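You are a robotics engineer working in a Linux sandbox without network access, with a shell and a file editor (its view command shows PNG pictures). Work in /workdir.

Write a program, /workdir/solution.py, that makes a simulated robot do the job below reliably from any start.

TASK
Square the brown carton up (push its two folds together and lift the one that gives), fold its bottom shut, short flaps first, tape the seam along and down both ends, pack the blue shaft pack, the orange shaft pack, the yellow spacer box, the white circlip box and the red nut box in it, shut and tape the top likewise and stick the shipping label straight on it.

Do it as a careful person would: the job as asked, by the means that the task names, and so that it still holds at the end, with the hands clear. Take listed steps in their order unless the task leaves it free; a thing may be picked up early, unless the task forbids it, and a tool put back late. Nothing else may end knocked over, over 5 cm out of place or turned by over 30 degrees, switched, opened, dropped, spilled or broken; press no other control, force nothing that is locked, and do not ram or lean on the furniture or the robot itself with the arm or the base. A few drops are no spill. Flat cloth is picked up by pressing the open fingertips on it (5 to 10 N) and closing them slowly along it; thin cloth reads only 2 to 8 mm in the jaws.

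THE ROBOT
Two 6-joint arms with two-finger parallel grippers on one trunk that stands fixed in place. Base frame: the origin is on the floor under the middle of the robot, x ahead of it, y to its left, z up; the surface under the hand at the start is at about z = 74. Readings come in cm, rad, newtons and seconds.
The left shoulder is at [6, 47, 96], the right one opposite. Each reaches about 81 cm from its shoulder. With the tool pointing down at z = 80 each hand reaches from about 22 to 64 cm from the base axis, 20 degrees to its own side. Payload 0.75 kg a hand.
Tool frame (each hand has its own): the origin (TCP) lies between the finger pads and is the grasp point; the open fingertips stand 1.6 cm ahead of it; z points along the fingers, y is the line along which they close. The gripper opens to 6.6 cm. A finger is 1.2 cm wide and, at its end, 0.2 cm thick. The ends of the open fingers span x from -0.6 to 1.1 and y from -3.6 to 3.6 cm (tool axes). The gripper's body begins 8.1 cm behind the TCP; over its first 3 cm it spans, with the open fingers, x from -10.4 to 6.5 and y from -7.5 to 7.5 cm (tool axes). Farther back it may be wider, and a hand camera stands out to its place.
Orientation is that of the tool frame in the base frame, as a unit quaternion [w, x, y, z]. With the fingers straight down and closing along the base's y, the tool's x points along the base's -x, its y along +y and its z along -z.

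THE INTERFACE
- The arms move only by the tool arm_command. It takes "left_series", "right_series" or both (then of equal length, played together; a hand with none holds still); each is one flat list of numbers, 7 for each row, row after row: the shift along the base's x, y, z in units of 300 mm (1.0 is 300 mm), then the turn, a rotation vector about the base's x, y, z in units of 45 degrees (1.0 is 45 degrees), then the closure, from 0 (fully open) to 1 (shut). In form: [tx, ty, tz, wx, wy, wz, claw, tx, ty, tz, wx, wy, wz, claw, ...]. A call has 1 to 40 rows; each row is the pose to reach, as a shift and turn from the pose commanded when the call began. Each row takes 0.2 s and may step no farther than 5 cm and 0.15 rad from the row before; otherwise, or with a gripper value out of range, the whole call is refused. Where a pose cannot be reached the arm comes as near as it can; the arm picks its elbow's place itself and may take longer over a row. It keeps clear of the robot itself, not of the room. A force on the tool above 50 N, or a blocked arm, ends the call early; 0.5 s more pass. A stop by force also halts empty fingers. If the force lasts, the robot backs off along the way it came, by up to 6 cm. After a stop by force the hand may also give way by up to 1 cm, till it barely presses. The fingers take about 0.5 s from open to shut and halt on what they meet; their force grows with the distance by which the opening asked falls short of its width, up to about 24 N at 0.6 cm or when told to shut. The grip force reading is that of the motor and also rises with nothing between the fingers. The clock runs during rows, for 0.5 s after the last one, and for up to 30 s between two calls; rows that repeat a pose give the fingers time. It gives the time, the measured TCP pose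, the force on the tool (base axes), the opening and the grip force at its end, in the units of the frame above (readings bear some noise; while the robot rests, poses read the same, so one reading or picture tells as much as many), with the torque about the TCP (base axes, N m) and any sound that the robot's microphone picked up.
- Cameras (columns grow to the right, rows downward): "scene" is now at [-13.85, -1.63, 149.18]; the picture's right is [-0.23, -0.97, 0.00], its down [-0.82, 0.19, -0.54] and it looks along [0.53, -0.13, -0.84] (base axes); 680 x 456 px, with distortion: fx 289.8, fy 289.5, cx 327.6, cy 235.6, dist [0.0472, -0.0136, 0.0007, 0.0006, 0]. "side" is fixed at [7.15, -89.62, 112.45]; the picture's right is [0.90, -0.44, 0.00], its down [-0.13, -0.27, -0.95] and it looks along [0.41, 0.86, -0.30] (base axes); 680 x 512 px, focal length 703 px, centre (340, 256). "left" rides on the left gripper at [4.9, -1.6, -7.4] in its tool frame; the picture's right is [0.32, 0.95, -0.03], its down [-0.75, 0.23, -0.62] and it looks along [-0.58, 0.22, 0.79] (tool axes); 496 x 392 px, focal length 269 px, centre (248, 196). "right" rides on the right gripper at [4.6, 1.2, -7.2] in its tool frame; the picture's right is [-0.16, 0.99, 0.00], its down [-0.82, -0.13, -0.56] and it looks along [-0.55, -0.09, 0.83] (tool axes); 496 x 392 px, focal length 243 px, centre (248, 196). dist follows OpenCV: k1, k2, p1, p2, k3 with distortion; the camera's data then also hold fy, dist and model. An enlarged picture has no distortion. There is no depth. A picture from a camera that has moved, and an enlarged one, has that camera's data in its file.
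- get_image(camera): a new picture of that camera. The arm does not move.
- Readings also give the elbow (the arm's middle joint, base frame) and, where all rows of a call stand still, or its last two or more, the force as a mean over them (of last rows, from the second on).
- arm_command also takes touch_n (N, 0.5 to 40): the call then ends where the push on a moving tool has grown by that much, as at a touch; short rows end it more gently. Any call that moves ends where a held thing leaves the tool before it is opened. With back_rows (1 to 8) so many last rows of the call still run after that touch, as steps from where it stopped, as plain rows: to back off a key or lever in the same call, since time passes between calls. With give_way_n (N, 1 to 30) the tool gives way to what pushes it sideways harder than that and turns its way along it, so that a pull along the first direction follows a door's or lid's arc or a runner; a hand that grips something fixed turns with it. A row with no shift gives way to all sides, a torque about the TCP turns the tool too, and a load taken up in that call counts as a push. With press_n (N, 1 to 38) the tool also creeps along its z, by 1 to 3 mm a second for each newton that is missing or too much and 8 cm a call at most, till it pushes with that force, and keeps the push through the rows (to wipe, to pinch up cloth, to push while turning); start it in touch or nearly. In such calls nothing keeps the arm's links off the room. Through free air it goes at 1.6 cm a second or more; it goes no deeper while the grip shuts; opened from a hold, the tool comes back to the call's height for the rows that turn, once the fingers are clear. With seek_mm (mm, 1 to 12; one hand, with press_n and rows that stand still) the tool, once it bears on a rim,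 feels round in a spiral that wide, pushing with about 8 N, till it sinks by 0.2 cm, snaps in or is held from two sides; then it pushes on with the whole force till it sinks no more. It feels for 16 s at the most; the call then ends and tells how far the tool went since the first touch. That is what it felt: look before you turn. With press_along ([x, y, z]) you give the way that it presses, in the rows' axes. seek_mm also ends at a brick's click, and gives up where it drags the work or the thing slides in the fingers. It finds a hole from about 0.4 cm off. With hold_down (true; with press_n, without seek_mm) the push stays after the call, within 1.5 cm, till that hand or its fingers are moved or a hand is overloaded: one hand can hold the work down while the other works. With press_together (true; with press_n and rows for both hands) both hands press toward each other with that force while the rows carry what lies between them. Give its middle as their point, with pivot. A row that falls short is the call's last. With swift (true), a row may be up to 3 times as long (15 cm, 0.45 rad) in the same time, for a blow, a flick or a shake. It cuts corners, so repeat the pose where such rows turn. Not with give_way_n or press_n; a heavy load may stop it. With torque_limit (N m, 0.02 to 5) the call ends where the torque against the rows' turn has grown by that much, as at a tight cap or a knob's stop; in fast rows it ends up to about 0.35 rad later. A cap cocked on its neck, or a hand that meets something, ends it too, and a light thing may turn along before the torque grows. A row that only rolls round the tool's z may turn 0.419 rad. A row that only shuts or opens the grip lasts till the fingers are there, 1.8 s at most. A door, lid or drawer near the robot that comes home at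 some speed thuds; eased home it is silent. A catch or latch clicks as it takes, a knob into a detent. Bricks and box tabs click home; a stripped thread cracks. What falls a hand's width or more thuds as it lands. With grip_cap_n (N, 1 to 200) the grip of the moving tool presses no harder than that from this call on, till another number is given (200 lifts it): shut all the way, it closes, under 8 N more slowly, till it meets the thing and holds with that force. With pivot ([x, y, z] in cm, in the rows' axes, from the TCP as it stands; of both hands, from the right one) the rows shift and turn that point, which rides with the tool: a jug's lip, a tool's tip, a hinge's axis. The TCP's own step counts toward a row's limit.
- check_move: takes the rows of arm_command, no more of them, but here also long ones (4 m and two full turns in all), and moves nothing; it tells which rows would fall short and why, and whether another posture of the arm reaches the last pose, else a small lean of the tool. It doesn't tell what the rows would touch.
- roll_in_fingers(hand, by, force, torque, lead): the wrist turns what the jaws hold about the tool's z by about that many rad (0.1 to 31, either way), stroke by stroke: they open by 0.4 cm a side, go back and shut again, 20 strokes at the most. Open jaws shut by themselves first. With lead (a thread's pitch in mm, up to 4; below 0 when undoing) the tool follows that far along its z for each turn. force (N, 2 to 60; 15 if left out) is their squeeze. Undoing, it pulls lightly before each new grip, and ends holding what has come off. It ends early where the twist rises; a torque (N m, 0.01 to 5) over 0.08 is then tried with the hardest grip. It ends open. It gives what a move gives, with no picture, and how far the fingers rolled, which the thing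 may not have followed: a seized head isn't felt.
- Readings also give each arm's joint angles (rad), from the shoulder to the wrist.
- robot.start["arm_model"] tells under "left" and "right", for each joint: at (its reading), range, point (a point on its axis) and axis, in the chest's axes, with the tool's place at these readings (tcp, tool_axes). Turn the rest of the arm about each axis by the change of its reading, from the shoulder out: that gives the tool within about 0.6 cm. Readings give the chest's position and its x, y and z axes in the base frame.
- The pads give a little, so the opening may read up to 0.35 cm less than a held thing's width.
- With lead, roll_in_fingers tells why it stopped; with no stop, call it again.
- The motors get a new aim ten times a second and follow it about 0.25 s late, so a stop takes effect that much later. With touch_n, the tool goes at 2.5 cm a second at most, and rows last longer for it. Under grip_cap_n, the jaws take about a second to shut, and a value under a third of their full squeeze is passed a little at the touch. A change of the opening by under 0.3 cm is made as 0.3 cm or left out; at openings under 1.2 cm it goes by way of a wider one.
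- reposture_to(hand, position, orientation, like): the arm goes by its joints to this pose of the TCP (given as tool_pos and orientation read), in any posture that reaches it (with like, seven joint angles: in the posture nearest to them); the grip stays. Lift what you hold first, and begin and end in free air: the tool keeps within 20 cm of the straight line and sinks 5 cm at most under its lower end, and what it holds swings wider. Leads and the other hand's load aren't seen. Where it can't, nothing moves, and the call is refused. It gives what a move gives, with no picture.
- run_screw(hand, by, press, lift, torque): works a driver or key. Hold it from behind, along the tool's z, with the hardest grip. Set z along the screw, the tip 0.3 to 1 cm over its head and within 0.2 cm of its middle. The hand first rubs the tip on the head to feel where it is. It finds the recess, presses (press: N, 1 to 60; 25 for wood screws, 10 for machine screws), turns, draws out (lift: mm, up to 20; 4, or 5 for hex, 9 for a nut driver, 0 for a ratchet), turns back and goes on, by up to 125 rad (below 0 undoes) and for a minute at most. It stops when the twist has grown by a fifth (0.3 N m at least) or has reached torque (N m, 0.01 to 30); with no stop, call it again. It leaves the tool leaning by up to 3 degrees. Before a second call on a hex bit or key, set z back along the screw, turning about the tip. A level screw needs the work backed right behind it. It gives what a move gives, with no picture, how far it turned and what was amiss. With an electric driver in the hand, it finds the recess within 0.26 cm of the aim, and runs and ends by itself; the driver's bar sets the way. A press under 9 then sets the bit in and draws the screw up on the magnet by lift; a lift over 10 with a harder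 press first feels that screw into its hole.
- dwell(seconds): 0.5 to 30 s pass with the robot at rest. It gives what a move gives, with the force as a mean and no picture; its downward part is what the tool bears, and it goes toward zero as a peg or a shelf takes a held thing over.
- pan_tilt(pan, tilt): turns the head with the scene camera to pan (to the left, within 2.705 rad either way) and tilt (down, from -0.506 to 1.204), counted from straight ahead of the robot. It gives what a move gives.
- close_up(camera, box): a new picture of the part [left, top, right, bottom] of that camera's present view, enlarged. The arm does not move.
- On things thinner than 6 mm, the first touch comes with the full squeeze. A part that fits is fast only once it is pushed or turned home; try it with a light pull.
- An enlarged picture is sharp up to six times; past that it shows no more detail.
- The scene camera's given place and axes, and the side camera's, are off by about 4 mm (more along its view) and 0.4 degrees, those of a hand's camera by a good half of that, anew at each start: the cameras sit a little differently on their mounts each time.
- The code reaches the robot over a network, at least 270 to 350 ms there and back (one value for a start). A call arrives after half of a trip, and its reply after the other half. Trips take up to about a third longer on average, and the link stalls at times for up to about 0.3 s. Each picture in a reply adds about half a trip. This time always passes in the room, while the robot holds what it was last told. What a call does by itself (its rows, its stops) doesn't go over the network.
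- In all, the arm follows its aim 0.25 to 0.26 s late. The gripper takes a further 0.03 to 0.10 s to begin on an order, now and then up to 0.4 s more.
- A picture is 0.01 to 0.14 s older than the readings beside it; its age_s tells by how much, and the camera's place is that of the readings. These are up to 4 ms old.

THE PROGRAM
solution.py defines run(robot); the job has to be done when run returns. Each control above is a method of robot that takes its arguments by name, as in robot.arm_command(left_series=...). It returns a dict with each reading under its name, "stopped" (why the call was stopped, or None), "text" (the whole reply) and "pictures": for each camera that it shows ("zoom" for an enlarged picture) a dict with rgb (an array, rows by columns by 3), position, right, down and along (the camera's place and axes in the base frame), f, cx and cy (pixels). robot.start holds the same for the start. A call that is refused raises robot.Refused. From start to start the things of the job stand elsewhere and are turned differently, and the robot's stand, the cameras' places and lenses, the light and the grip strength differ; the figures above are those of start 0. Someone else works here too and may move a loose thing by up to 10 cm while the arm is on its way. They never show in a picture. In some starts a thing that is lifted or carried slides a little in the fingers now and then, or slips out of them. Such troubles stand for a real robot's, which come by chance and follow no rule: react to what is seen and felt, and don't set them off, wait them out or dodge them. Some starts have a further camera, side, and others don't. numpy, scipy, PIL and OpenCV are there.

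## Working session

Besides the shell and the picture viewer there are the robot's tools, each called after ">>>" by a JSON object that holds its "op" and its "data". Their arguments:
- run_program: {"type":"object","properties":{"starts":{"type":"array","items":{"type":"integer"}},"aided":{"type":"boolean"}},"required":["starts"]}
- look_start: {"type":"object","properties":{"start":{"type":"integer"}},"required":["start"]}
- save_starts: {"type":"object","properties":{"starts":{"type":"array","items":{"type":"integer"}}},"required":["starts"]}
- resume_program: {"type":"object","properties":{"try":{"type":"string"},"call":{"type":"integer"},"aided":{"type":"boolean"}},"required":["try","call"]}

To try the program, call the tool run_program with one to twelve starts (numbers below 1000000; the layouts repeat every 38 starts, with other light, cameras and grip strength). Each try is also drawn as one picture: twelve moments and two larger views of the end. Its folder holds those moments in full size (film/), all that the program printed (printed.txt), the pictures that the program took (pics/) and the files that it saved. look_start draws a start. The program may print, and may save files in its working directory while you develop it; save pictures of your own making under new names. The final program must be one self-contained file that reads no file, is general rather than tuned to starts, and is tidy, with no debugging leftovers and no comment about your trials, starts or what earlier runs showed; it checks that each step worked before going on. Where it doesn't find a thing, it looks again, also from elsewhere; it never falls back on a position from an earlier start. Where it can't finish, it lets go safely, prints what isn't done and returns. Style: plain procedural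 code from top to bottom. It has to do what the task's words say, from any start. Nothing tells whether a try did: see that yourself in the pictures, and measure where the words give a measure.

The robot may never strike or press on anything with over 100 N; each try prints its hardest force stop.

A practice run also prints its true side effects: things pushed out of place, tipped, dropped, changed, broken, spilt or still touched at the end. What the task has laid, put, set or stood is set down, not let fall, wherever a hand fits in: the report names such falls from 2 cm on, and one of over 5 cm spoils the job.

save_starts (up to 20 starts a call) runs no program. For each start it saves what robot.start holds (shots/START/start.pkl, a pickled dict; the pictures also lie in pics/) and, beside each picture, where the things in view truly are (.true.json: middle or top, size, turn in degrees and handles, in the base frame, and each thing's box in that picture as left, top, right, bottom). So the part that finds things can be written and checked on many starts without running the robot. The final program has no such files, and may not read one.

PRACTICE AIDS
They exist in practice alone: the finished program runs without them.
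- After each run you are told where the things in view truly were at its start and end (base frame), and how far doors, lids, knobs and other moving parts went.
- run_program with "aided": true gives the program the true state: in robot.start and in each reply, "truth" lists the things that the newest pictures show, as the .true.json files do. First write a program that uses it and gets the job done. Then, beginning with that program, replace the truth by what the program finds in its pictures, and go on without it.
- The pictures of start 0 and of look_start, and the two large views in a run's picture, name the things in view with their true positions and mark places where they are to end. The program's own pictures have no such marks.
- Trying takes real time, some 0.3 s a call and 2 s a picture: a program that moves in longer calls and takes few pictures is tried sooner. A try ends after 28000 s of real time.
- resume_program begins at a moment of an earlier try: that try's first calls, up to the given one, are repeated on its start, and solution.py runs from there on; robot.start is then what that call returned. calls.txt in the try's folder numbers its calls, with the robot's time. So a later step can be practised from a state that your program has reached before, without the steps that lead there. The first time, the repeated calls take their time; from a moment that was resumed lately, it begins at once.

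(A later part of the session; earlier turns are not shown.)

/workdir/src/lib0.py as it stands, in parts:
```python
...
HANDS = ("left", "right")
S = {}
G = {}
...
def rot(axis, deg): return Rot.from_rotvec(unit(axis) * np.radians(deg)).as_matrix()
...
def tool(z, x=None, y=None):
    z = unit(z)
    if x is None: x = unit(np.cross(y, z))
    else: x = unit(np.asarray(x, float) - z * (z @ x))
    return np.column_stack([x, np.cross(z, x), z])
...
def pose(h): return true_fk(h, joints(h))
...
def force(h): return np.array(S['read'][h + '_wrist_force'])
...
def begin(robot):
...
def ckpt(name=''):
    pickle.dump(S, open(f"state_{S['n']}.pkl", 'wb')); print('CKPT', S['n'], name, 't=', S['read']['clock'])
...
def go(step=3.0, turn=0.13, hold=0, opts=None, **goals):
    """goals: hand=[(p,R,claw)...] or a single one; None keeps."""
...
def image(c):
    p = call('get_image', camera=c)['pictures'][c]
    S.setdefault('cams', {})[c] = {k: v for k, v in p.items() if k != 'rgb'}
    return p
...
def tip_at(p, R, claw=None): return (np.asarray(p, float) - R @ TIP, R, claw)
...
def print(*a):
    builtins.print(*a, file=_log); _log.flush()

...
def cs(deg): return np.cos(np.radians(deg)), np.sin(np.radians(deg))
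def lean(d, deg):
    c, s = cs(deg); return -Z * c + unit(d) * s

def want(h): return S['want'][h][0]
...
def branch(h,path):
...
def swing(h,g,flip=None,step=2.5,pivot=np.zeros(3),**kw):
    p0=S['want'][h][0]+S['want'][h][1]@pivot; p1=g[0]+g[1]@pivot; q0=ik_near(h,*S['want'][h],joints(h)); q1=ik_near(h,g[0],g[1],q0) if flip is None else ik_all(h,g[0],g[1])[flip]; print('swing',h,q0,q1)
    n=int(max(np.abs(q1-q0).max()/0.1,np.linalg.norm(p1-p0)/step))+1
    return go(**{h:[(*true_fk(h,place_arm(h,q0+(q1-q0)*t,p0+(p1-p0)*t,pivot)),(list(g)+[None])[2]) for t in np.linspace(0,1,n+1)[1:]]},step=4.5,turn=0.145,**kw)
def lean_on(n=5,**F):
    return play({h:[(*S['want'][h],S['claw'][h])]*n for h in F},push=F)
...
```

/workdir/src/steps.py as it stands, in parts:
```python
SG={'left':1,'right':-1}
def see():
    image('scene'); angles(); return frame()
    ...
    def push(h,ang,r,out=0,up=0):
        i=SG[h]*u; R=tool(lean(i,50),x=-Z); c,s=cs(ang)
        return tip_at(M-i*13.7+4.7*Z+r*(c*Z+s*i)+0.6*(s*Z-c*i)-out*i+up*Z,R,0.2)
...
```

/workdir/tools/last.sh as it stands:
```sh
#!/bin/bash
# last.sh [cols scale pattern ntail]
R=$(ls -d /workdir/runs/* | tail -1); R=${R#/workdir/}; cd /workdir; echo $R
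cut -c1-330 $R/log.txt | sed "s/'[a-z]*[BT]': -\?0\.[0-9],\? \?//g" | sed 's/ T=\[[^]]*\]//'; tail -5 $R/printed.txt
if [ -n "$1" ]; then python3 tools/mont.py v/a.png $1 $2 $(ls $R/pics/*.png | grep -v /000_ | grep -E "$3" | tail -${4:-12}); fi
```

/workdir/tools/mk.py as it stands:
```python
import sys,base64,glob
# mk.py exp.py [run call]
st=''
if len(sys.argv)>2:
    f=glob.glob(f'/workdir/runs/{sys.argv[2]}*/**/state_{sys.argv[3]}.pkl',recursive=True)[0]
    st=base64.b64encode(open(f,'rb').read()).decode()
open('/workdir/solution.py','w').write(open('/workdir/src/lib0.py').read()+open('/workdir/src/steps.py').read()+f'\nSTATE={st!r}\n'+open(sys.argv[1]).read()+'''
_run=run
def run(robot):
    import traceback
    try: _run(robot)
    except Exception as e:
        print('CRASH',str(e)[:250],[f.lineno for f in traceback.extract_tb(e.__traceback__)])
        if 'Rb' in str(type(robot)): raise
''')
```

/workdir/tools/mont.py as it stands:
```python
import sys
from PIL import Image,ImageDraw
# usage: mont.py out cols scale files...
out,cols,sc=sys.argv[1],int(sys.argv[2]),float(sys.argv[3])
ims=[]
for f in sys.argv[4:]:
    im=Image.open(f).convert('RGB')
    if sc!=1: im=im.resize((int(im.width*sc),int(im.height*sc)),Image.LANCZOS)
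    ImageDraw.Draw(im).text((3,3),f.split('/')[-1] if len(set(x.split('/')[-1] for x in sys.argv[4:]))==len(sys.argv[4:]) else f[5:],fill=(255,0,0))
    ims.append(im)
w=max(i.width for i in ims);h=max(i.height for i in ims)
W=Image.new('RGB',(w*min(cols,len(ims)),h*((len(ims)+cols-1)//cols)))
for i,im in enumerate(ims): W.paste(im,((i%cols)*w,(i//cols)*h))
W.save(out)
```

>>> {"op": "resume_program", "data": {"try": "048_start20", "call": 161, "aided": true}}

```text
start 20: the program ran to its end; ended at 396 s after 47 calls; force stops 0; side effects: none; picture: runs/053_start20/film.png
truly, at the start (base frame, cm): brown carton middle [44.3, -0.7, 74.1], turned -92.0 degrees; blue shaft pack middle [64.3, -24.6, 75.1], turned -84.0 degrees; brown carton inside top [39.8, -0.5, 82.2], turned -92.0 degrees; orange shaft pack middle [63.7, 7.4, 75.1], turned -90.0 degrees; yellow spacer box middle [42.9, 37.6, 75.4], turned 138.0 degrees; white circlip box middle [30.3, 18.5, 75.4], turned 103.0 degrees; red nut box middle [43.8, 28.4, 75.4], turned 12.0 degrees; shipping label middle [54.1, 31.2, 81.2], turned -89.0 degrees; brown carton left bottom flap middle [35.8, 5.2, 74.7], turned to 0.0 degrees (shut 90.0, open 0.0); label feeder middle [56.7, 31.2, 77.4], turned -89.0 degrees; brown carton left wall middle [44.5, 4.8, 74.7], turned to 2.0 degrees (shut 90.0, open 0.0); brown carton front bottom flap middle [35.2, -0.3, 74.1], turned to 0.0 degrees (shut 90.0, open 0.0); brown carton back bottom flap middle [34.6, -16.3, 75.0], turned to 0.0 degrees (shut 90.0, open 0.0); brown carton left top flap middle [53.2, 4.5, 74.7], turned to 0.0 degrees (shut 90.0, open 0.0); brown carton back wall middle [43.7, -16.6, 75.0], turned to 178.0 degrees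 (shut 90.0, open 0.0); brown carton front top flap middle [53.4, -1.0, 74.1], turned to 0.0 degrees (shut 90.0, open 0.0)
truly, at the end (base frame, cm): brown carton middle [30.6, -23.5, 87.0], turned -49.0 degrees; blue shaft pack middle [64.3, -24.6, 75.1], turned -84.0 degrees; brown carton inside top [36.8, -18.2, 91.5], turned -49.0 degrees; orange shaft pack middle [63.7, 7.4, 75.1], turned -90.0 degrees; yellow spacer box middle [42.9, 37.6, 75.4], turned 138.0 degrees; white circlip box middle [29.9, 20.1, 75.4], turned 108.0 degrees; red nut box middle [43.8, 28.4, 75.4], turned 12.0 degrees; shipping label middle [54.1, 31.2, 81.2], turned -89.0 degrees; brown carton right wall middle [45.8, -28.5, 87.0], turned to 90.2 degrees (shut 90.0, open 0.0); brown carton left wall middle [27.8, -7.8, 87.0], turned to 90.2 degrees (shut 90.0, open 0.0); brown carton right bottom flap middle [43.1, -25.4, 91.7], turned to 89.9 degrees (shut 90.0, open 0.0); brown carton left bottom flap middle [30.5, -10.9, 91.7], turned to 89.9 degrees (shut 90.0, open 0.0); brown carton right top flap middle [45.8, -28.5, 78.3], turned to -0.0 degrees (shut 90.0, open 0.0); brown carton left top flap middle [27.8, -7.8, 78.3], turned to 0.0 degrees (shut 90.0, open 0.0); brown carton back bottom flap middle [39.9, -15.4, 92.1], turned to 90.1 degrees (shut 90.0, open 0.0); brown carton front bottom flap middle [33.7, -20.9, 92.1], turned to 90.1 degrees (shut 90.0, open 0.0)
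truly, parts that move: brown carton left bottom flap turns from 90 (shut) to 0 (open) degrees: 0 at the start, 0 to 90 on the way, 89.9 at the end; brown carton left wall turns from 90 (shut) to 0 (open) degrees: 2 at the start, 2 to 90.2 on the way, 90.2 at the end; brown carton front bottom flap turns from 90 (shut) to 0 (open) degrees: 0 at the start, 0 to 90.2 on the way, 90.1 at the end; brown carton back bottom flap turns from 90 (shut) to 0 (open) degrees: 0 at the start, 0 to 90.3 on the way, 90.1 at the end; brown carton left top flap turns from 90 (shut) to 0 (open) degrees: 0 at the start, 0 to 0 on the way, 0 at the end; brown carton back wall turns from 90 (shut) to 0 (open) degrees: 178 at the start, 89.8 to 178 on the way, 89.8 at the end; brown carton front top flap turns from 90 (shut) to 0 (open) degrees: 0 at the start, 0 to 1.6 on the way, 0.9 at the end; brown carton back top flap turns from 90 (shut) to 0 (open) degrees: 0.4 at the start, -0.1 to 0.7 on the way, -0.1 at the end
```

```bash
cd /workdir && tools/last.sh
```

```text
runs/053_start20
swing left [0.62 0.02 1.35 0.08 1.76 0.62] [ 1.31  0.17  1.58 -0.44  0.71  0.73]
swing right [-0.02 -0.2   1.9   0.05  0.86 -0.08] [ 0.1   0.63  0.88  0.71  2.05 -1.98]
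a45 lift [np.float64(0.0)] [30.7, -22.9, 87.0] 90 [np.float64(-9.970581332761684), np.float64(10.768200616440899)]
a30 lift [np.float64(0.0)] [30.6, -22.9, 87.0] 90 [np.float64(-11.095746737168774), np.float64(9.058997658102044)]
a15 lift [np.float64(1.4)] [30.6, -23.0, 88.5] 90 [np.float64(-14.429300034468355), np.float64(21.44568216170325)]
a15 closed lift [np.float64(1.3)] [30.6, -23.2, 88.4] 90 [np.float64(-14.37355918669253), np.float64(20.484773211427477)]
swing left [ 1.37  0.21  1.95 -1.96  0.58  2.25] [ 1.34  0.14  1.68 -0.67  0.59 -2.18]
swing right [ 0.02  0.79  0.97  1.11  2.16 -1.99] [0.06 0.68 0.85 0.81 2.1  1.17]
up35 lift [np.float64(0.0)] [30.6, -23.3, 87.0] 90 [np.float64(-13.963643142015307), np.float64(11.437574183518166)]
```

```bash
cd /workdir
cat > exp/e44.py <<'E'
def run(robot):
    begin(robot); M,u=S['M'],S['u']; w=np.cross(Z,u); G["dryframe"]=(M,u,w)
    M,u,w=see(); z0=M[2]-13.1; y0=np.degrees(np.arctan2(u[0],-u[1]))
    def hold(h,A,yaw,dip,roll,out=0):
        u=rot(Z,yaw)@-Y; i=SG[h]*u; R=rot(u,roll)@tool(lean(i,90-dip),x=Z)
        return tip_at(A-i*(13.9+out+0.6*abs(cs(dip)[1])),R,0)
    def both(l,**kw): go(**{h:[hold(h,*x) for x in l] for h in HANDS},**kw)
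    def carry(l):
        u=rot(Z,l[-1][1])@-Y; both(l,step=1.5,turn=0.1,opts=dict(push={h:SG[h]*u*18 for h in HANDS})); image('scene'); a=l[-1]; c=S['truth']['brown carton']; Q=rot(u,a[3]); w1=Q@np.cross(Z,u)
        slip=np.array([u,w1,Q@Z])@(np.array(c['centre'])+8.2*w1-1.5*Q@Z-a[0])
        print(a[2:],c['n']==S['n'],'slip',slip,'defl',[float(((pose(h)[0]-want(h))@u).round(2)) for h in HANDS],'F',[float((force(h)@u).round(1)) for h in HANDS])
    A=M+2.5*Z; B=np.array([39,-15,A[2]])
    for h in HANDS: P=[hold(h,*x) for x in [(A+14*Z,y0,-40,180,3),(A,y0,-15,180)]]; swing(h,P[0],branch(h,P))
    both([(A,y0,-15,180,2),(A,y0,-15,180)]); lean_on(**{h:SG[h]*u*18 for h in HANDS}); carry([(A+Z,y0,-15,180),(B+Z,30,-15,180),(B,30,-15,180)]); lean_on(left=0*Z,right=0*Z); both([(B,30,-15,180,3),(B+12*Z,30,-30,180,3)])
    G["dryframe"]=(B-2.5*Z,rot(Z,30)@-Y,rot(Z,30)@X)
    M,u,w=see(); y0=np.degrees(np.arctan2(u[0],-u[1])); ckpt()
    A=M-1.5*Z; C=np.array([39,-15,z0+5.3+1.5]); L=[]
    for r in range(0,181,10):
        c,s=cs(r); p=A+(C-A)*r/180; p[2]=z0+min(2.5+(11.6 if c>0 else 6.8)*abs(c)+20*s,21)
        L.append((p+3*s*Y,y0+(30-y0)*r/180-10*s,17*c,r))
    for h in HANDS: P=[hold(h,*x) for x in [(A+14*Z,y0,25,0,3),(A,y0,17,0)]+L]; swing(h,P[0],branch(h,P))
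    both([(A,y0,17,0,2),(A,y0,17,0)],step=1.5); lean_on(**{h:SG[h]*u*18 for h in HANDS}); image('side'); ckpt()
    for k in range(0,19,4): carry(L[k:k+4]); image('side')
    carry([(C,30,-17,180)])
    lean_on(left=0*Z,right=0*Z); both([(C+Z,30,-25,180,2)],step=1); go(**{h:(want(h)+17*Z,) for h in HANDS}); M,u,w=see(); ckpt()
E
python3 tools/mk.py exp/e44.py 048 161 && python3 tools/dry.py 20 2>&1 | tail -1;  grep swing /tmp/dry/log.txt
```

```text
RuntimeError: unreachable left row 5/7 [31.23 -1.55 91.16] [ 1.09  0.42  2.1  -2.96  0.69  3.06] from [ 1.15  0.43  2.08 -2.82  0.69  2.98]
swing left [0.62 0.02 1.35 0.08 1.76 0.62] [ 1.33  0.15  1.65 -0.59  0.62  0.88]
swing right [-0.02 -0.2   1.9   0.05  0.86 -0.08] [ 0.07  0.65  0.87  0.78  2.08 -1.98]
```

```bash
cd /workdir && cat src/lib0.py
```

```text
import numpy as np, json, time, pickle, base64
import cv2, re
from scipy.spatial.transform import Rotation as Rot
np.set_printoptions(precision=2, suppress=True, linewidth=200)
HANDS = ("left", "right")
S = {}
G = {}
X, Y, Z = np.eye(3)
def unit(v):
    v = np.asarray(v, float); return v / np.linalg.norm(v)
def rot(axis, deg): return Rot.from_rotvec(unit(axis) * np.radians(deg)).as_matrix()
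def rotvec(R): return Rot.from_matrix(R).as_rotvec()
def from_quat(q): return Rot.from_quat([q[1], q[2], q[3], q[0]]).as_matrix()
def to_quat(R):
    q = Rot.from_matrix(R).as_quat(); return [float(q[3]), float(q[0]), float(q[1]), float(q[2])]
def tool(z, x=None, y=None):
    z = unit(z)
    if x is None: x = unit(np.cross(y, z))
    else: x = unit(np.asarray(x, float) - z * (z @ x))
    return np.column_stack([x, np.cross(z, x), z])
DOWN = tool(-Z, x=-X)
def call(name, **kw):
    r = getattr(G['robot'], name)(**kw)
    S['n'] += 1
    if 'left_tool_pos' in r: S['read'] = {k: v for k, v in r.items() if k not in ('pictures', 'truth')}
    for t in r.get('truth', []) or []: S['truth'][t['name']] = dict(t, n=S['n'])
    return r
def read_pose(h):
    r = S['read']; return np.array(r[h + '_tool_pos'], float), from_quat(r[h + '_orientation'])
def cal(h): return S.get('cal', {}).get(h, np.zeros(11))
def true_fk(h, q):
    c = cal(h); p, R = fk(h, q + c[:6]); B = Rot.from_rotvec([c[9], c[10], 0]).as_matrix()
    return shoulder(h) + B @ (p - shoulder(h)) + c[6:9], B @ R
def pose(h): return true_fk(h, joints(h))
def ik_all(h, p, R):
    c = cal(h); B = Rot.from_rotvec([c[9], c[10], 0]).as_matrix()
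    return [(q - c[:6] + np.pi) % (2 * np.pi) - np.pi for q in ik_nominal(h, shoulder(h) + B.T @ (np.asarray(p) - c[6:9] - shoulder(h)), B.T @ R)]
def set_cal(**c):
    for h, v in c.items():
        q = ik_near(h, *S['want'][h], joints(h)); v = np.array(v, float); v[:6] = np.radians(v[:6]); v[9:] = np.radians(v[9:])
        S.setdefault('cal', {})[h] = v; S['want'][h] = true_fk(h, q)
def force(h): return np.array(S['read'][h + '_wrist_force'])
def width(h): return S['read'][h + '_width']
def begin(robot):
    G['robot'] = robot
    if STATE:
        S.update(pickle.loads(base64.b64decode(STATE)))
        for t in robot.start.get('truth', []) or []: S['truth'][t['name']] = dict(t, n=S['n'])
        return
    r = robot.start
    S.update(n=0, truth={}, model=r['arm_model'], chest=np.array(r['chest position']))
    S['read'] = {k: v for k, v in r.items() if k not in ('pictures', 'truth')}
    for t in r.get('truth', []) or []: S['truth'][t['name']] = dict(t, n=0)
    S['cmd'] = {h: read_pose(h) for h in HANDS}
    S['claw'] = {h: 0.0 for h in HANDS}; S['way'] = {h: np.zeros(6) for h in HANDS}; S['trim'] = {h: np.zeros(6) for h in HANDS}
    for h in HANDS:
        p = pose(h)[0] + Z; call('reposture_to', hand=h, position=list(p), orientation=to_quat(DOWN)); S['cmd'][h] = (p, DOWN)
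    S['want'] = dict(S['cmd'])
def ckpt(name=''):
    pickle.dump(S, open(f"state_{S['n']}.pkl", 'wb')); print('CKPT', S['n'], name, 't=', S['read']['clock'])
def interp(a, b, t):
    return a[0] + (b[0] - a[0]) * t, Rot.from_rotvec(rotvec(b[1] @ a[1].T) * t).as_matrix() @ a[1]
def lag(h, q, way):
    out = np.sin(q[1] + KINK)
    up = np.array([3.5, 31 + 15 * out, 15, 5, 6, 4]); down = np.array([-3.5, 1, -4, -5, -4, -6])
    return ((up + down) / 2 + way * (down - up) / 2) / 1000 + S['trim'][h]
KP = np.array([200, 250, 420, 110, 200, 20.])
def bend(h, q, F):
    if not np.any(F): return 0
    def at(q): p, R = fk(h, q); return p + R @ TIP
    return np.array([(at(q + 1e-4 * e) - at(q)) @ F / 1e-2 for e in np.eye(6)]) / KP
def play(paths, push={}, **kw):
    n = len(next(iter(paths.values())))
    rows = {}
    for h, path in paths.items():
        q = ik_near(h, *S['want'][h], joints(h)); way = S['way'][h]
        rows[h] = [(*S['cmd'][h], S['claw'][h], S['want'][h], way)]
        F0 = S.setdefault('F', {}).get(h, np.zeros(3)); F1 = S['F'][h] = push.get(h, F0)
        for k, (p, R, c) in enumerate(path):
            q1 = ik_near(h, p, R, q)
            if q1 is None or margin(q1) < 0.02 or body_gap(h,q1)<1: raise RuntimeError(f'unreachable {h} row {k}/{n} {p} {q1} from {q}')
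            way = np.clip(way + (q1 - q) / 0.003, -1, 1); q = q1
            F = F0 + (F1 - F0) * (k + 1) / n
            rows[h].append((*fk(h, q - lag(h, q, way) + bend(h, q, F)), c, (p, R), way))
    full = {h: [] for h in paths}
    for k in range(n):
        m = max(int(max(np.linalg.norm(r[k + 1][0] - r[k][0]) / 4.9, np.linalg.norm(rotvec(r[k + 1][1] @ r[k][1].T)) / 0.145)) + 1 for r in rows.values())
        for h, r in rows.items(): full[h] += [(*interp(r[k], r[k + 1], i / m), *r[k + 1][2:]) for i in range(1, m + 1)]
    n = len(next(iter(full.values()))); i = 0
    while i < n:
        m = 40
        for h, path in full.items():
            far = [k for k, row in enumerate(path[i:i + 40]) if np.linalg.norm(rotvec(row[1] @ S['cmd'][h][1].T)) > 2.9]
            m = min([m] + far)
        args = {h + '_series': [float(v) for p, R, c, *_ in path[i:i + m] for v in (*((p - S['cmd'][h][0]) / 30), *(rotvec(R @ S['cmd'][h][1].T) / (np.pi / 4)), c)] for h, path in full.items()}
        r = call('arm_command', **args, **kw)
        extra = [l for l in r['text'].split('\n') if not l.startswith(('clock', 'left_', 'right_', 'chest', 'head', 'left joints', 'right joints', 'stops so far'))]
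        if extra or r['stopped']: print('  !', S['n'], extra)
        for h, path in full.items():
            p, R, S['claw'][h], S['want'][h], S['way'][h] = path[i:i + m][-1]
            if r['stopped']:
                k = int((re.findall(r'in row (\d+)', r['stopped']) or [1])[0]) - 1; seg = [S['cmd'][h]] + path[i:i + m]; a, b = seg[k], seg[k + 1]; d = b[0] - a[0]
                t = (read_pose(h)[0] - a[0]) @ d / (d @ d) if d @ d > 1e-6 else 0
                p, R = (a[0] + d * t, interp(a, b, np.clip(t, 0, 1))[1]) if "row's line" in r['stopped'] else read_pose(h)
                S['claw'][h], S['want'][h], S['way'][h] = b[2], (pose(h)[0], b[3][1]), b[4]
            S['cmd'][h] = (p, R)
            qc = min(ik_nominal(h, *S['cmd'][h]) or [joints(h)], key=lambda q: np.abs(q - joints(h)).sum())
            if qc is not None: builtins.print(json.dumps([S['n'], h, list(qc), list(joints(h)), list(force(h)) + S['read'][h + '_wrist_torque'], bool(r['stopped'] or kw), list(S['way'][h])]), file=_jl, flush=True)
        if r['stopped'] and 'its limit' in r['stopped']: raise RuntimeError(r['stopped'])
        if 'out of reach' in r['text']: raise RuntimeError(r['text'][-300:])
        if r['stopped']: return r
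        i += m
    return r
def go(step=3.0, turn=0.13, hold=0, opts=None, **goals):
    """goals: hand=[(p,R,claw)...] or a single one; None keeps."""
    goals = {h: g if isinstance(g, list) else [g] for h, g in goals.items()}
    cur = {h: (*S['want'][h], S['claw'][h]) for h in goals}
    paths = {h: [] for h in goals}
    for k in range(max(len(g) for g in goals.values())):
        nxt = {}
        for h, g in goals.items():
            w = (list(g[min(k, len(g) - 1)]) + [None, None])[:3]
            nxt[h] = tuple(cur[h][j] if w[j] is None else (np.asarray(w[j], float) if j < 2 else w[j]) for j in range(3))
        n = max(1, *[int(np.ceil(max(np.linalg.norm(nxt[h][0] - cur[h][0]) / step, np.linalg.norm(rotvec(nxt[h][1] @ cur[h][1].T)) / turn))) for h in goals])
        for h in goals:
            paths[h] += [(*interp(cur[h], nxt[h], i / n), cur[h][2] + (nxt[h][2] - cur[h][2]) * i / n) for i in range(1, n + 1)]
        cur = nxt
    for h in goals: paths[h] += [paths[h][-1]] * hold
    return play(paths, **(opts or {}))
def show(tag='', hands=HANDS):
    for h in hands:
        p, R = pose(h); pc, Rc = S['want'][h]
        print(f"{S['n']} {tag} {h[0]} p={p} dp={p-pc} dR={np.degrees(rotvec(R@Rc.T)).round(1)} F={force(h)} T={np.array(S['read'][h+'_wrist_torque'])} w={width(h)} g={S['read'][h+'_finger_force']}")
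def project(cam, p):
    d = np.asarray(p, float) - cam['position']
    x, y = (d @ cam['right']) / (d @ cam['along']), (d @ cam['down']) / (d @ cam['along'])
    if 'dist' in cam:
        k1, k2, p1, p2, k3 = cam['dist']; r2 = x * x + y * y; k = 1 + k1 * r2 + k2 * r2 ** 2 + k3 * r2 ** 3
        x, y = x * k + 2 * p1 * x * y + p2 * (r2 + 2 * x * x), y * k + p1 * (r2 + 2 * y * y) + 2 * p2 * x * y
    return np.stack([cam['cx'] + cam['f'] * x, cam['cy'] + cam.get('fy', cam['f']) * y], -1)
def image(c):
    p = call('get_image', camera=c)['pictures'][c]
    S.setdefault('cams', {})[c] = {k: v for k, v in p.items() if k != 'rgb'}
    return p
def zoom(c, p, half):
    if c not in S.get('cams', {}): image(c)
    cam = S['cams'][c]; u, v = project(cam, p); r = half * cam['f'] / ((np.asarray(p) - cam['position']) @ cam['along'])
    W, H = {'scene': (680, 456), 'side': (680, 512)}.get(c, (496, 392))
    box = [int(max(0, u - r)), int(max(0, v - r * H / W)), int(min(W, u + r)), int(min(H, v + r * H / W))]
    return call('close_up', camera=c, box=box)['pictures']['zoom']
def angles(tag=''):
    T = S['truth']; c = T['brown carton']
    print(S['n'], tag, 'carton', c['centre'], c['yaw'], c['tilt'], '' if c['n'] == S['n'] else '(old)', {k[13:].replace(' flap', '').replace('bottom', 'B').replace('top', 'T').replace(' ', ''): t['now'] for k, t in sorted(T.items()) if 'now' in t and t['n'] == S['n']})
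TIP = np.array([0.25, 0, 1.6])
def tip_at(p, R, claw=None): return (np.asarray(p, float) - R @ TIP, R, claw)
def tip(h):
    p, R = pose(h); return p + R @ TIP
import builtins, atexit
_log = open('log.txt', 'w'); _jl = open('joints.txt', 'w')
def print(*a):
    builtins.print(*a, file=_log); _log.flush()

def kin(h):
    m = S['model'][h]; k = [0, 1, 3, 4, 5, 6]
    return (np.array(m['at'])[k], np.array(m['range'])[k], np.array(m['point'])[k] + S['chest'], np.array(m['axis'])[k], np.array(m['tcp']) + S['chest'], np.array(m['tool_axes']).T)
def joints(h): return np.array(S['read'][h + '_joint angles'])[[0, 1, 3, 4, 5, 6]]
def thing(n):
    t = S['truth'][n]; print(S['n'], n, {k: v for k, v in t.items() if k not in ('name', 'size')})

SIDE = {'left': -1.0, 'right': 1.0}
UPPER, FORE, WRIST, KINK = 30.59, 30.0, 19.97, 0.196
LIMITS = np.array([[-3.054, 3.054], [-1.815, 1.221], [0.035, 3.106], [-3.054, 3.054], [-1.832, 2.199], [-3.054, 3.054]])
def shoulder(h): return np.array([6.0, -47.0 * SIDE[h], 96.0])
def rz(a): return np.array([[np.cos(a), -np.sin(a), 0], [np.sin(a), np.cos(a), 0], [0, 0, 1]])
def ry(a): return np.array([[np.cos(a), 0, np.sin(a)], [0, 1, 0], [-np.sin(a), 0, np.cos(a)]])
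def fk(h, q, links=False):
    s = SIDE[h]; A = rz(s * q[0]); B = A @ ry(q[1] + q[2])
    elbow = shoulder(h) + (A @ ry(q[1] + KINK))[:, 2] * UPPER
    wrist = elbow + B[:, 2] * FORE
    R = B @ rz(s * q[3]) @ ry(q[4]) @ rz(s * q[5])
    if links: return elbow, wrist, wrist + R[:, 2] * WRIST, R
    return wrist + R[:, 2] * WRIST, R
def ik_nominal(h, p, R):
    s = SIDE[h]; d = np.asarray(p) - R[:, 2] * WRIST - shoulder(h); L = np.linalg.norm(d)
    if L > UPPER + FORE - 0.05: return []
    az = np.arctan2(d[1], d[0]); lean = np.arctan2(np.hypot(d[0], d[1]), d[2])
    a = np.arccos((UPPER ** 2 + L * L - FORE ** 2) / (2 * UPPER * L)); b = np.arccos((FORE ** 2 + L * L - UPPER ** 2) / (2 * FORE * L))
    q2 = lean - a - KINK; q3 = lean + b - q2
    M = (rz(az) @ ry(q2 + q3)).T @ R
    return [np.array([s * az, q2, q3, s * np.arctan2(f * M[1, 2], f * M[0, 2]), f * np.arccos(np.clip(M[2, 2], -1, 1)), s * np.arctan2(f * M[2, 1], -f * M[2, 0])]) for f in (1, -1)]
def margin(q): return min((q - LIMITS[:, 0]).min(), (LIMITS[:, 1] - q).min())
def ik_near(h, p, R, q0):
    sols = [q0 + (q - q0 + np.pi) % (2 * np.pi) - np.pi for q in ik_all(h, p, R)]
    return min(sols, key=lambda q: np.abs(q - q0).sum()) if sols else None
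def goj(h, p, R, claw=None, flip=0, via=(), **kw):
    q0 = ik_near(h, *S['want'][h], joints(h)); q1 = ik_all(h, p, R)[flip]; print('goj', h, q0, q1)
    n = int(np.abs(q1 - q0).max() / 0.02) + 2
    way = []; last = S['want'][h]
    for i in range(1, n + 1):
        c = true_fk(h, q0 + (q1 - q0) * i / n)
        if i == n or np.linalg.norm(c[0] - last[0]) > 2 or np.linalg.norm(rotvec(c[1] @ last[1].T)) > 0.09: way.append((*c, claw)); last = c
    return go(**{h: way}, step=4, turn=0.145, **kw)
def fine(h, p, n=2):
    for i in range(n):
        go(**{h: (S['want'][h][0] + (np.asarray(p) - pose(h)[0]),)}, hold=1)

def cs(deg): return np.cos(np.radians(deg)), np.sin(np.radians(deg))
def lean(d, deg):
    c, s = cs(deg); return -Z * c + unit(d) * s

def want(h): return S['want'][h][0]
def wall():
    image('scene'); angles()
    T=S['truth']
    for k in ('back','left','right'):
        t=T.get(f'brown carton {k} wall')
        if t and t['n']==S['n']: return 180-t['now'] if k=='back' else t['now']
    return 0
def gap(tag):
    u,C=S['u'],S['C']; l,r=tip('left')-C,tip('right')-C
    print(tag,'L',round(l@u,2),round(l[2],2),'R',round(r@u,2),round(r[2],2),'dist',np.linalg.norm(l-r).round(2),'defl',((pose('left')[0]-want('left'))@u).round(2),((pose('right')[0]-want('right'))@u).round(2),'F',(force('left')@u).round(1),force('left')[2],(force('right')@u).round(1),force('right')[2])

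def best(h,p,R):
    q0=joints(h); s=ik_all(h,p,R)
    return max(range(2),key=lambda i: min(margin(s[i]),0.3)*10-abs(s[i][3])-abs(s[i][5])*0.5)
def move(h,g,flip=None):
    goj(h,*g,flip=best(h,g[0],g[1]) if flip is None else flip)
def cal20(): set_cal(left=[1.32,0.2,0.19,-4.29,0.58,1.42,0.26,-0.39,0.11,0.22,-0.23],right=[0.08,0.33,0.33,-0.54,-0.22,-0.5,0.02,0.09,0.23,0.31,-0.24])
def frame():
    T=S['truth']; c=T['brown carton']; u=rot(Z,c['yaw'])@X
    if u[1]>0: u=-u
    if 'dryframe' in G and 'Rb' in str(type(G['robot'])): return G['dryframe']
    w=np.cross(Z,u); C=np.array(c['centre']); k=max(('left','right','back'),key=lambda k:T[f'brown carton {k} wall']['n']); t=T[f'brown carton {k} wall']; d=np.array(t['centre'])-C
    if k=='back': return C+d/2,u,w
    return C+d-np.sign(d@u)*13.7*u,u,w
def claw_for(wd): return 1-wd/6.6
def branch(h,path):
    sc=[]
    for q in ik_all(h,*path[0][:2]):
        m=margin(q); cost=np.abs(q-joints(h)).sum()
        for a,b in zip(path,path[1:]):
            for t in np.linspace(0.1,1,10):
                q1=ik_near(h,*interp(a,b,t),q)
                if q1 is None: raise RuntimeError(f'far {h} {a[0]} {b[0]}')
                q=q1; m=min(m,margin(q))
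        sc.append(min(m,0.3)*100-cost)
    return int(np.argmax(sc))
def enter(h,path): move(h,path[0],branch(h,path))
CAM={'left':(np.array([4.9,-1.6,-7.4]),unit([-0.58,0.22,0.79])),'right':(np.array([4.6,1.2,-7.2]),unit([-0.55,-0.09,0.83]))}
def peek(h,eye,target):
    d=unit(np.asarray(target)-eye); up=unit(Z-d*d[2]); c,s=cs(25); R=tool(c*d-s*up,x=-up)
    return (np.asarray(eye)-R@CAM[h][0],R,0)
def gun_now():
    g=S['truth']['red tape gun']; C=np.array(g['centre']); d=unit(np.array(g['handles'][0])-C); ax=pose('right')[1][:,2]
    ax=unit(ax-d*(ax@d)); a=-rot(ax,10.4)@d; b=np.cross(ax,a)
    return C+14.5*a+5.15*b,a,b
def place_arm(h,q,p,pivot):
    q=q.copy()
    def at(q): a,R=true_fk(h,q); return a+R@pivot
    for i in range(6):
        p0=at(q); J=np.column_stack([(at(q+1e-4*np.eye(6)[k])-p0)/1e-4 for k in range(3)])
        q[:3]+=np.linalg.solve(J.T@J+np.eye(3),J.T@(p-p0))
    return q
def swing(h,g,flip=None,step=2.5,pivot=np.zeros(3),**kw):
    p0=S['want'][h][0]+S['want'][h][1]@pivot; p1=g[0]+g[1]@pivot; q0=ik_near(h,*S['want'][h],joints(h)); q1=ik_near(h,g[0],g[1],q0) if flip is None else ik_all(h,g[0],g[1])[flip]; print('swing',h,q0,q1)
    n=int(max(np.abs(q1-q0).max()/0.1,np.linalg.norm(p1-p0)/step))+1
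    return go(**{h:[(*true_fk(h,place_arm(h,q0+(q1-q0)*t,p0+(p1-p0)*t,pivot)),(list(g)+[None])[2]) for t in np.linspace(0,1,n+1)[1:]]},step=4.5,turn=0.145,**kw)
def lean_on(n=5,**F):
    return play({h:[(*S['want'][h],S['claw'][h])]*n for h in F},push=F)
HULL=np.array([[0,0,-20,4],[0,0,-15,3.8],[-4,0,-14,4.4],[-11,0,-12,1.3],[5,0,-8,1.2],[0,7,-9,1.8],[0,-7,-9,1.8],[0,3.5,1,.5],[0,-3.5,1,.5]])
def body_gap(h,q):
    e,w_,p,R=fk(h,q,True); P=np.vstack([p+HULL[:,:3]@R.T,w_+unit(e-w_)*7]); r=np.r_[HULL[:,3],6.5]
    a=np.hypot(np.maximum(P[:,0]-18,0),np.maximum(P[:,2]-83.5,0)); b=np.hypot(np.maximum(np.hypot(P[:,0]-6,abs(P[:,1])-47)-8.7,0),np.maximum(P[:,2]-95.3,0))
    return (np.minimum(a,b)-r).min()
```

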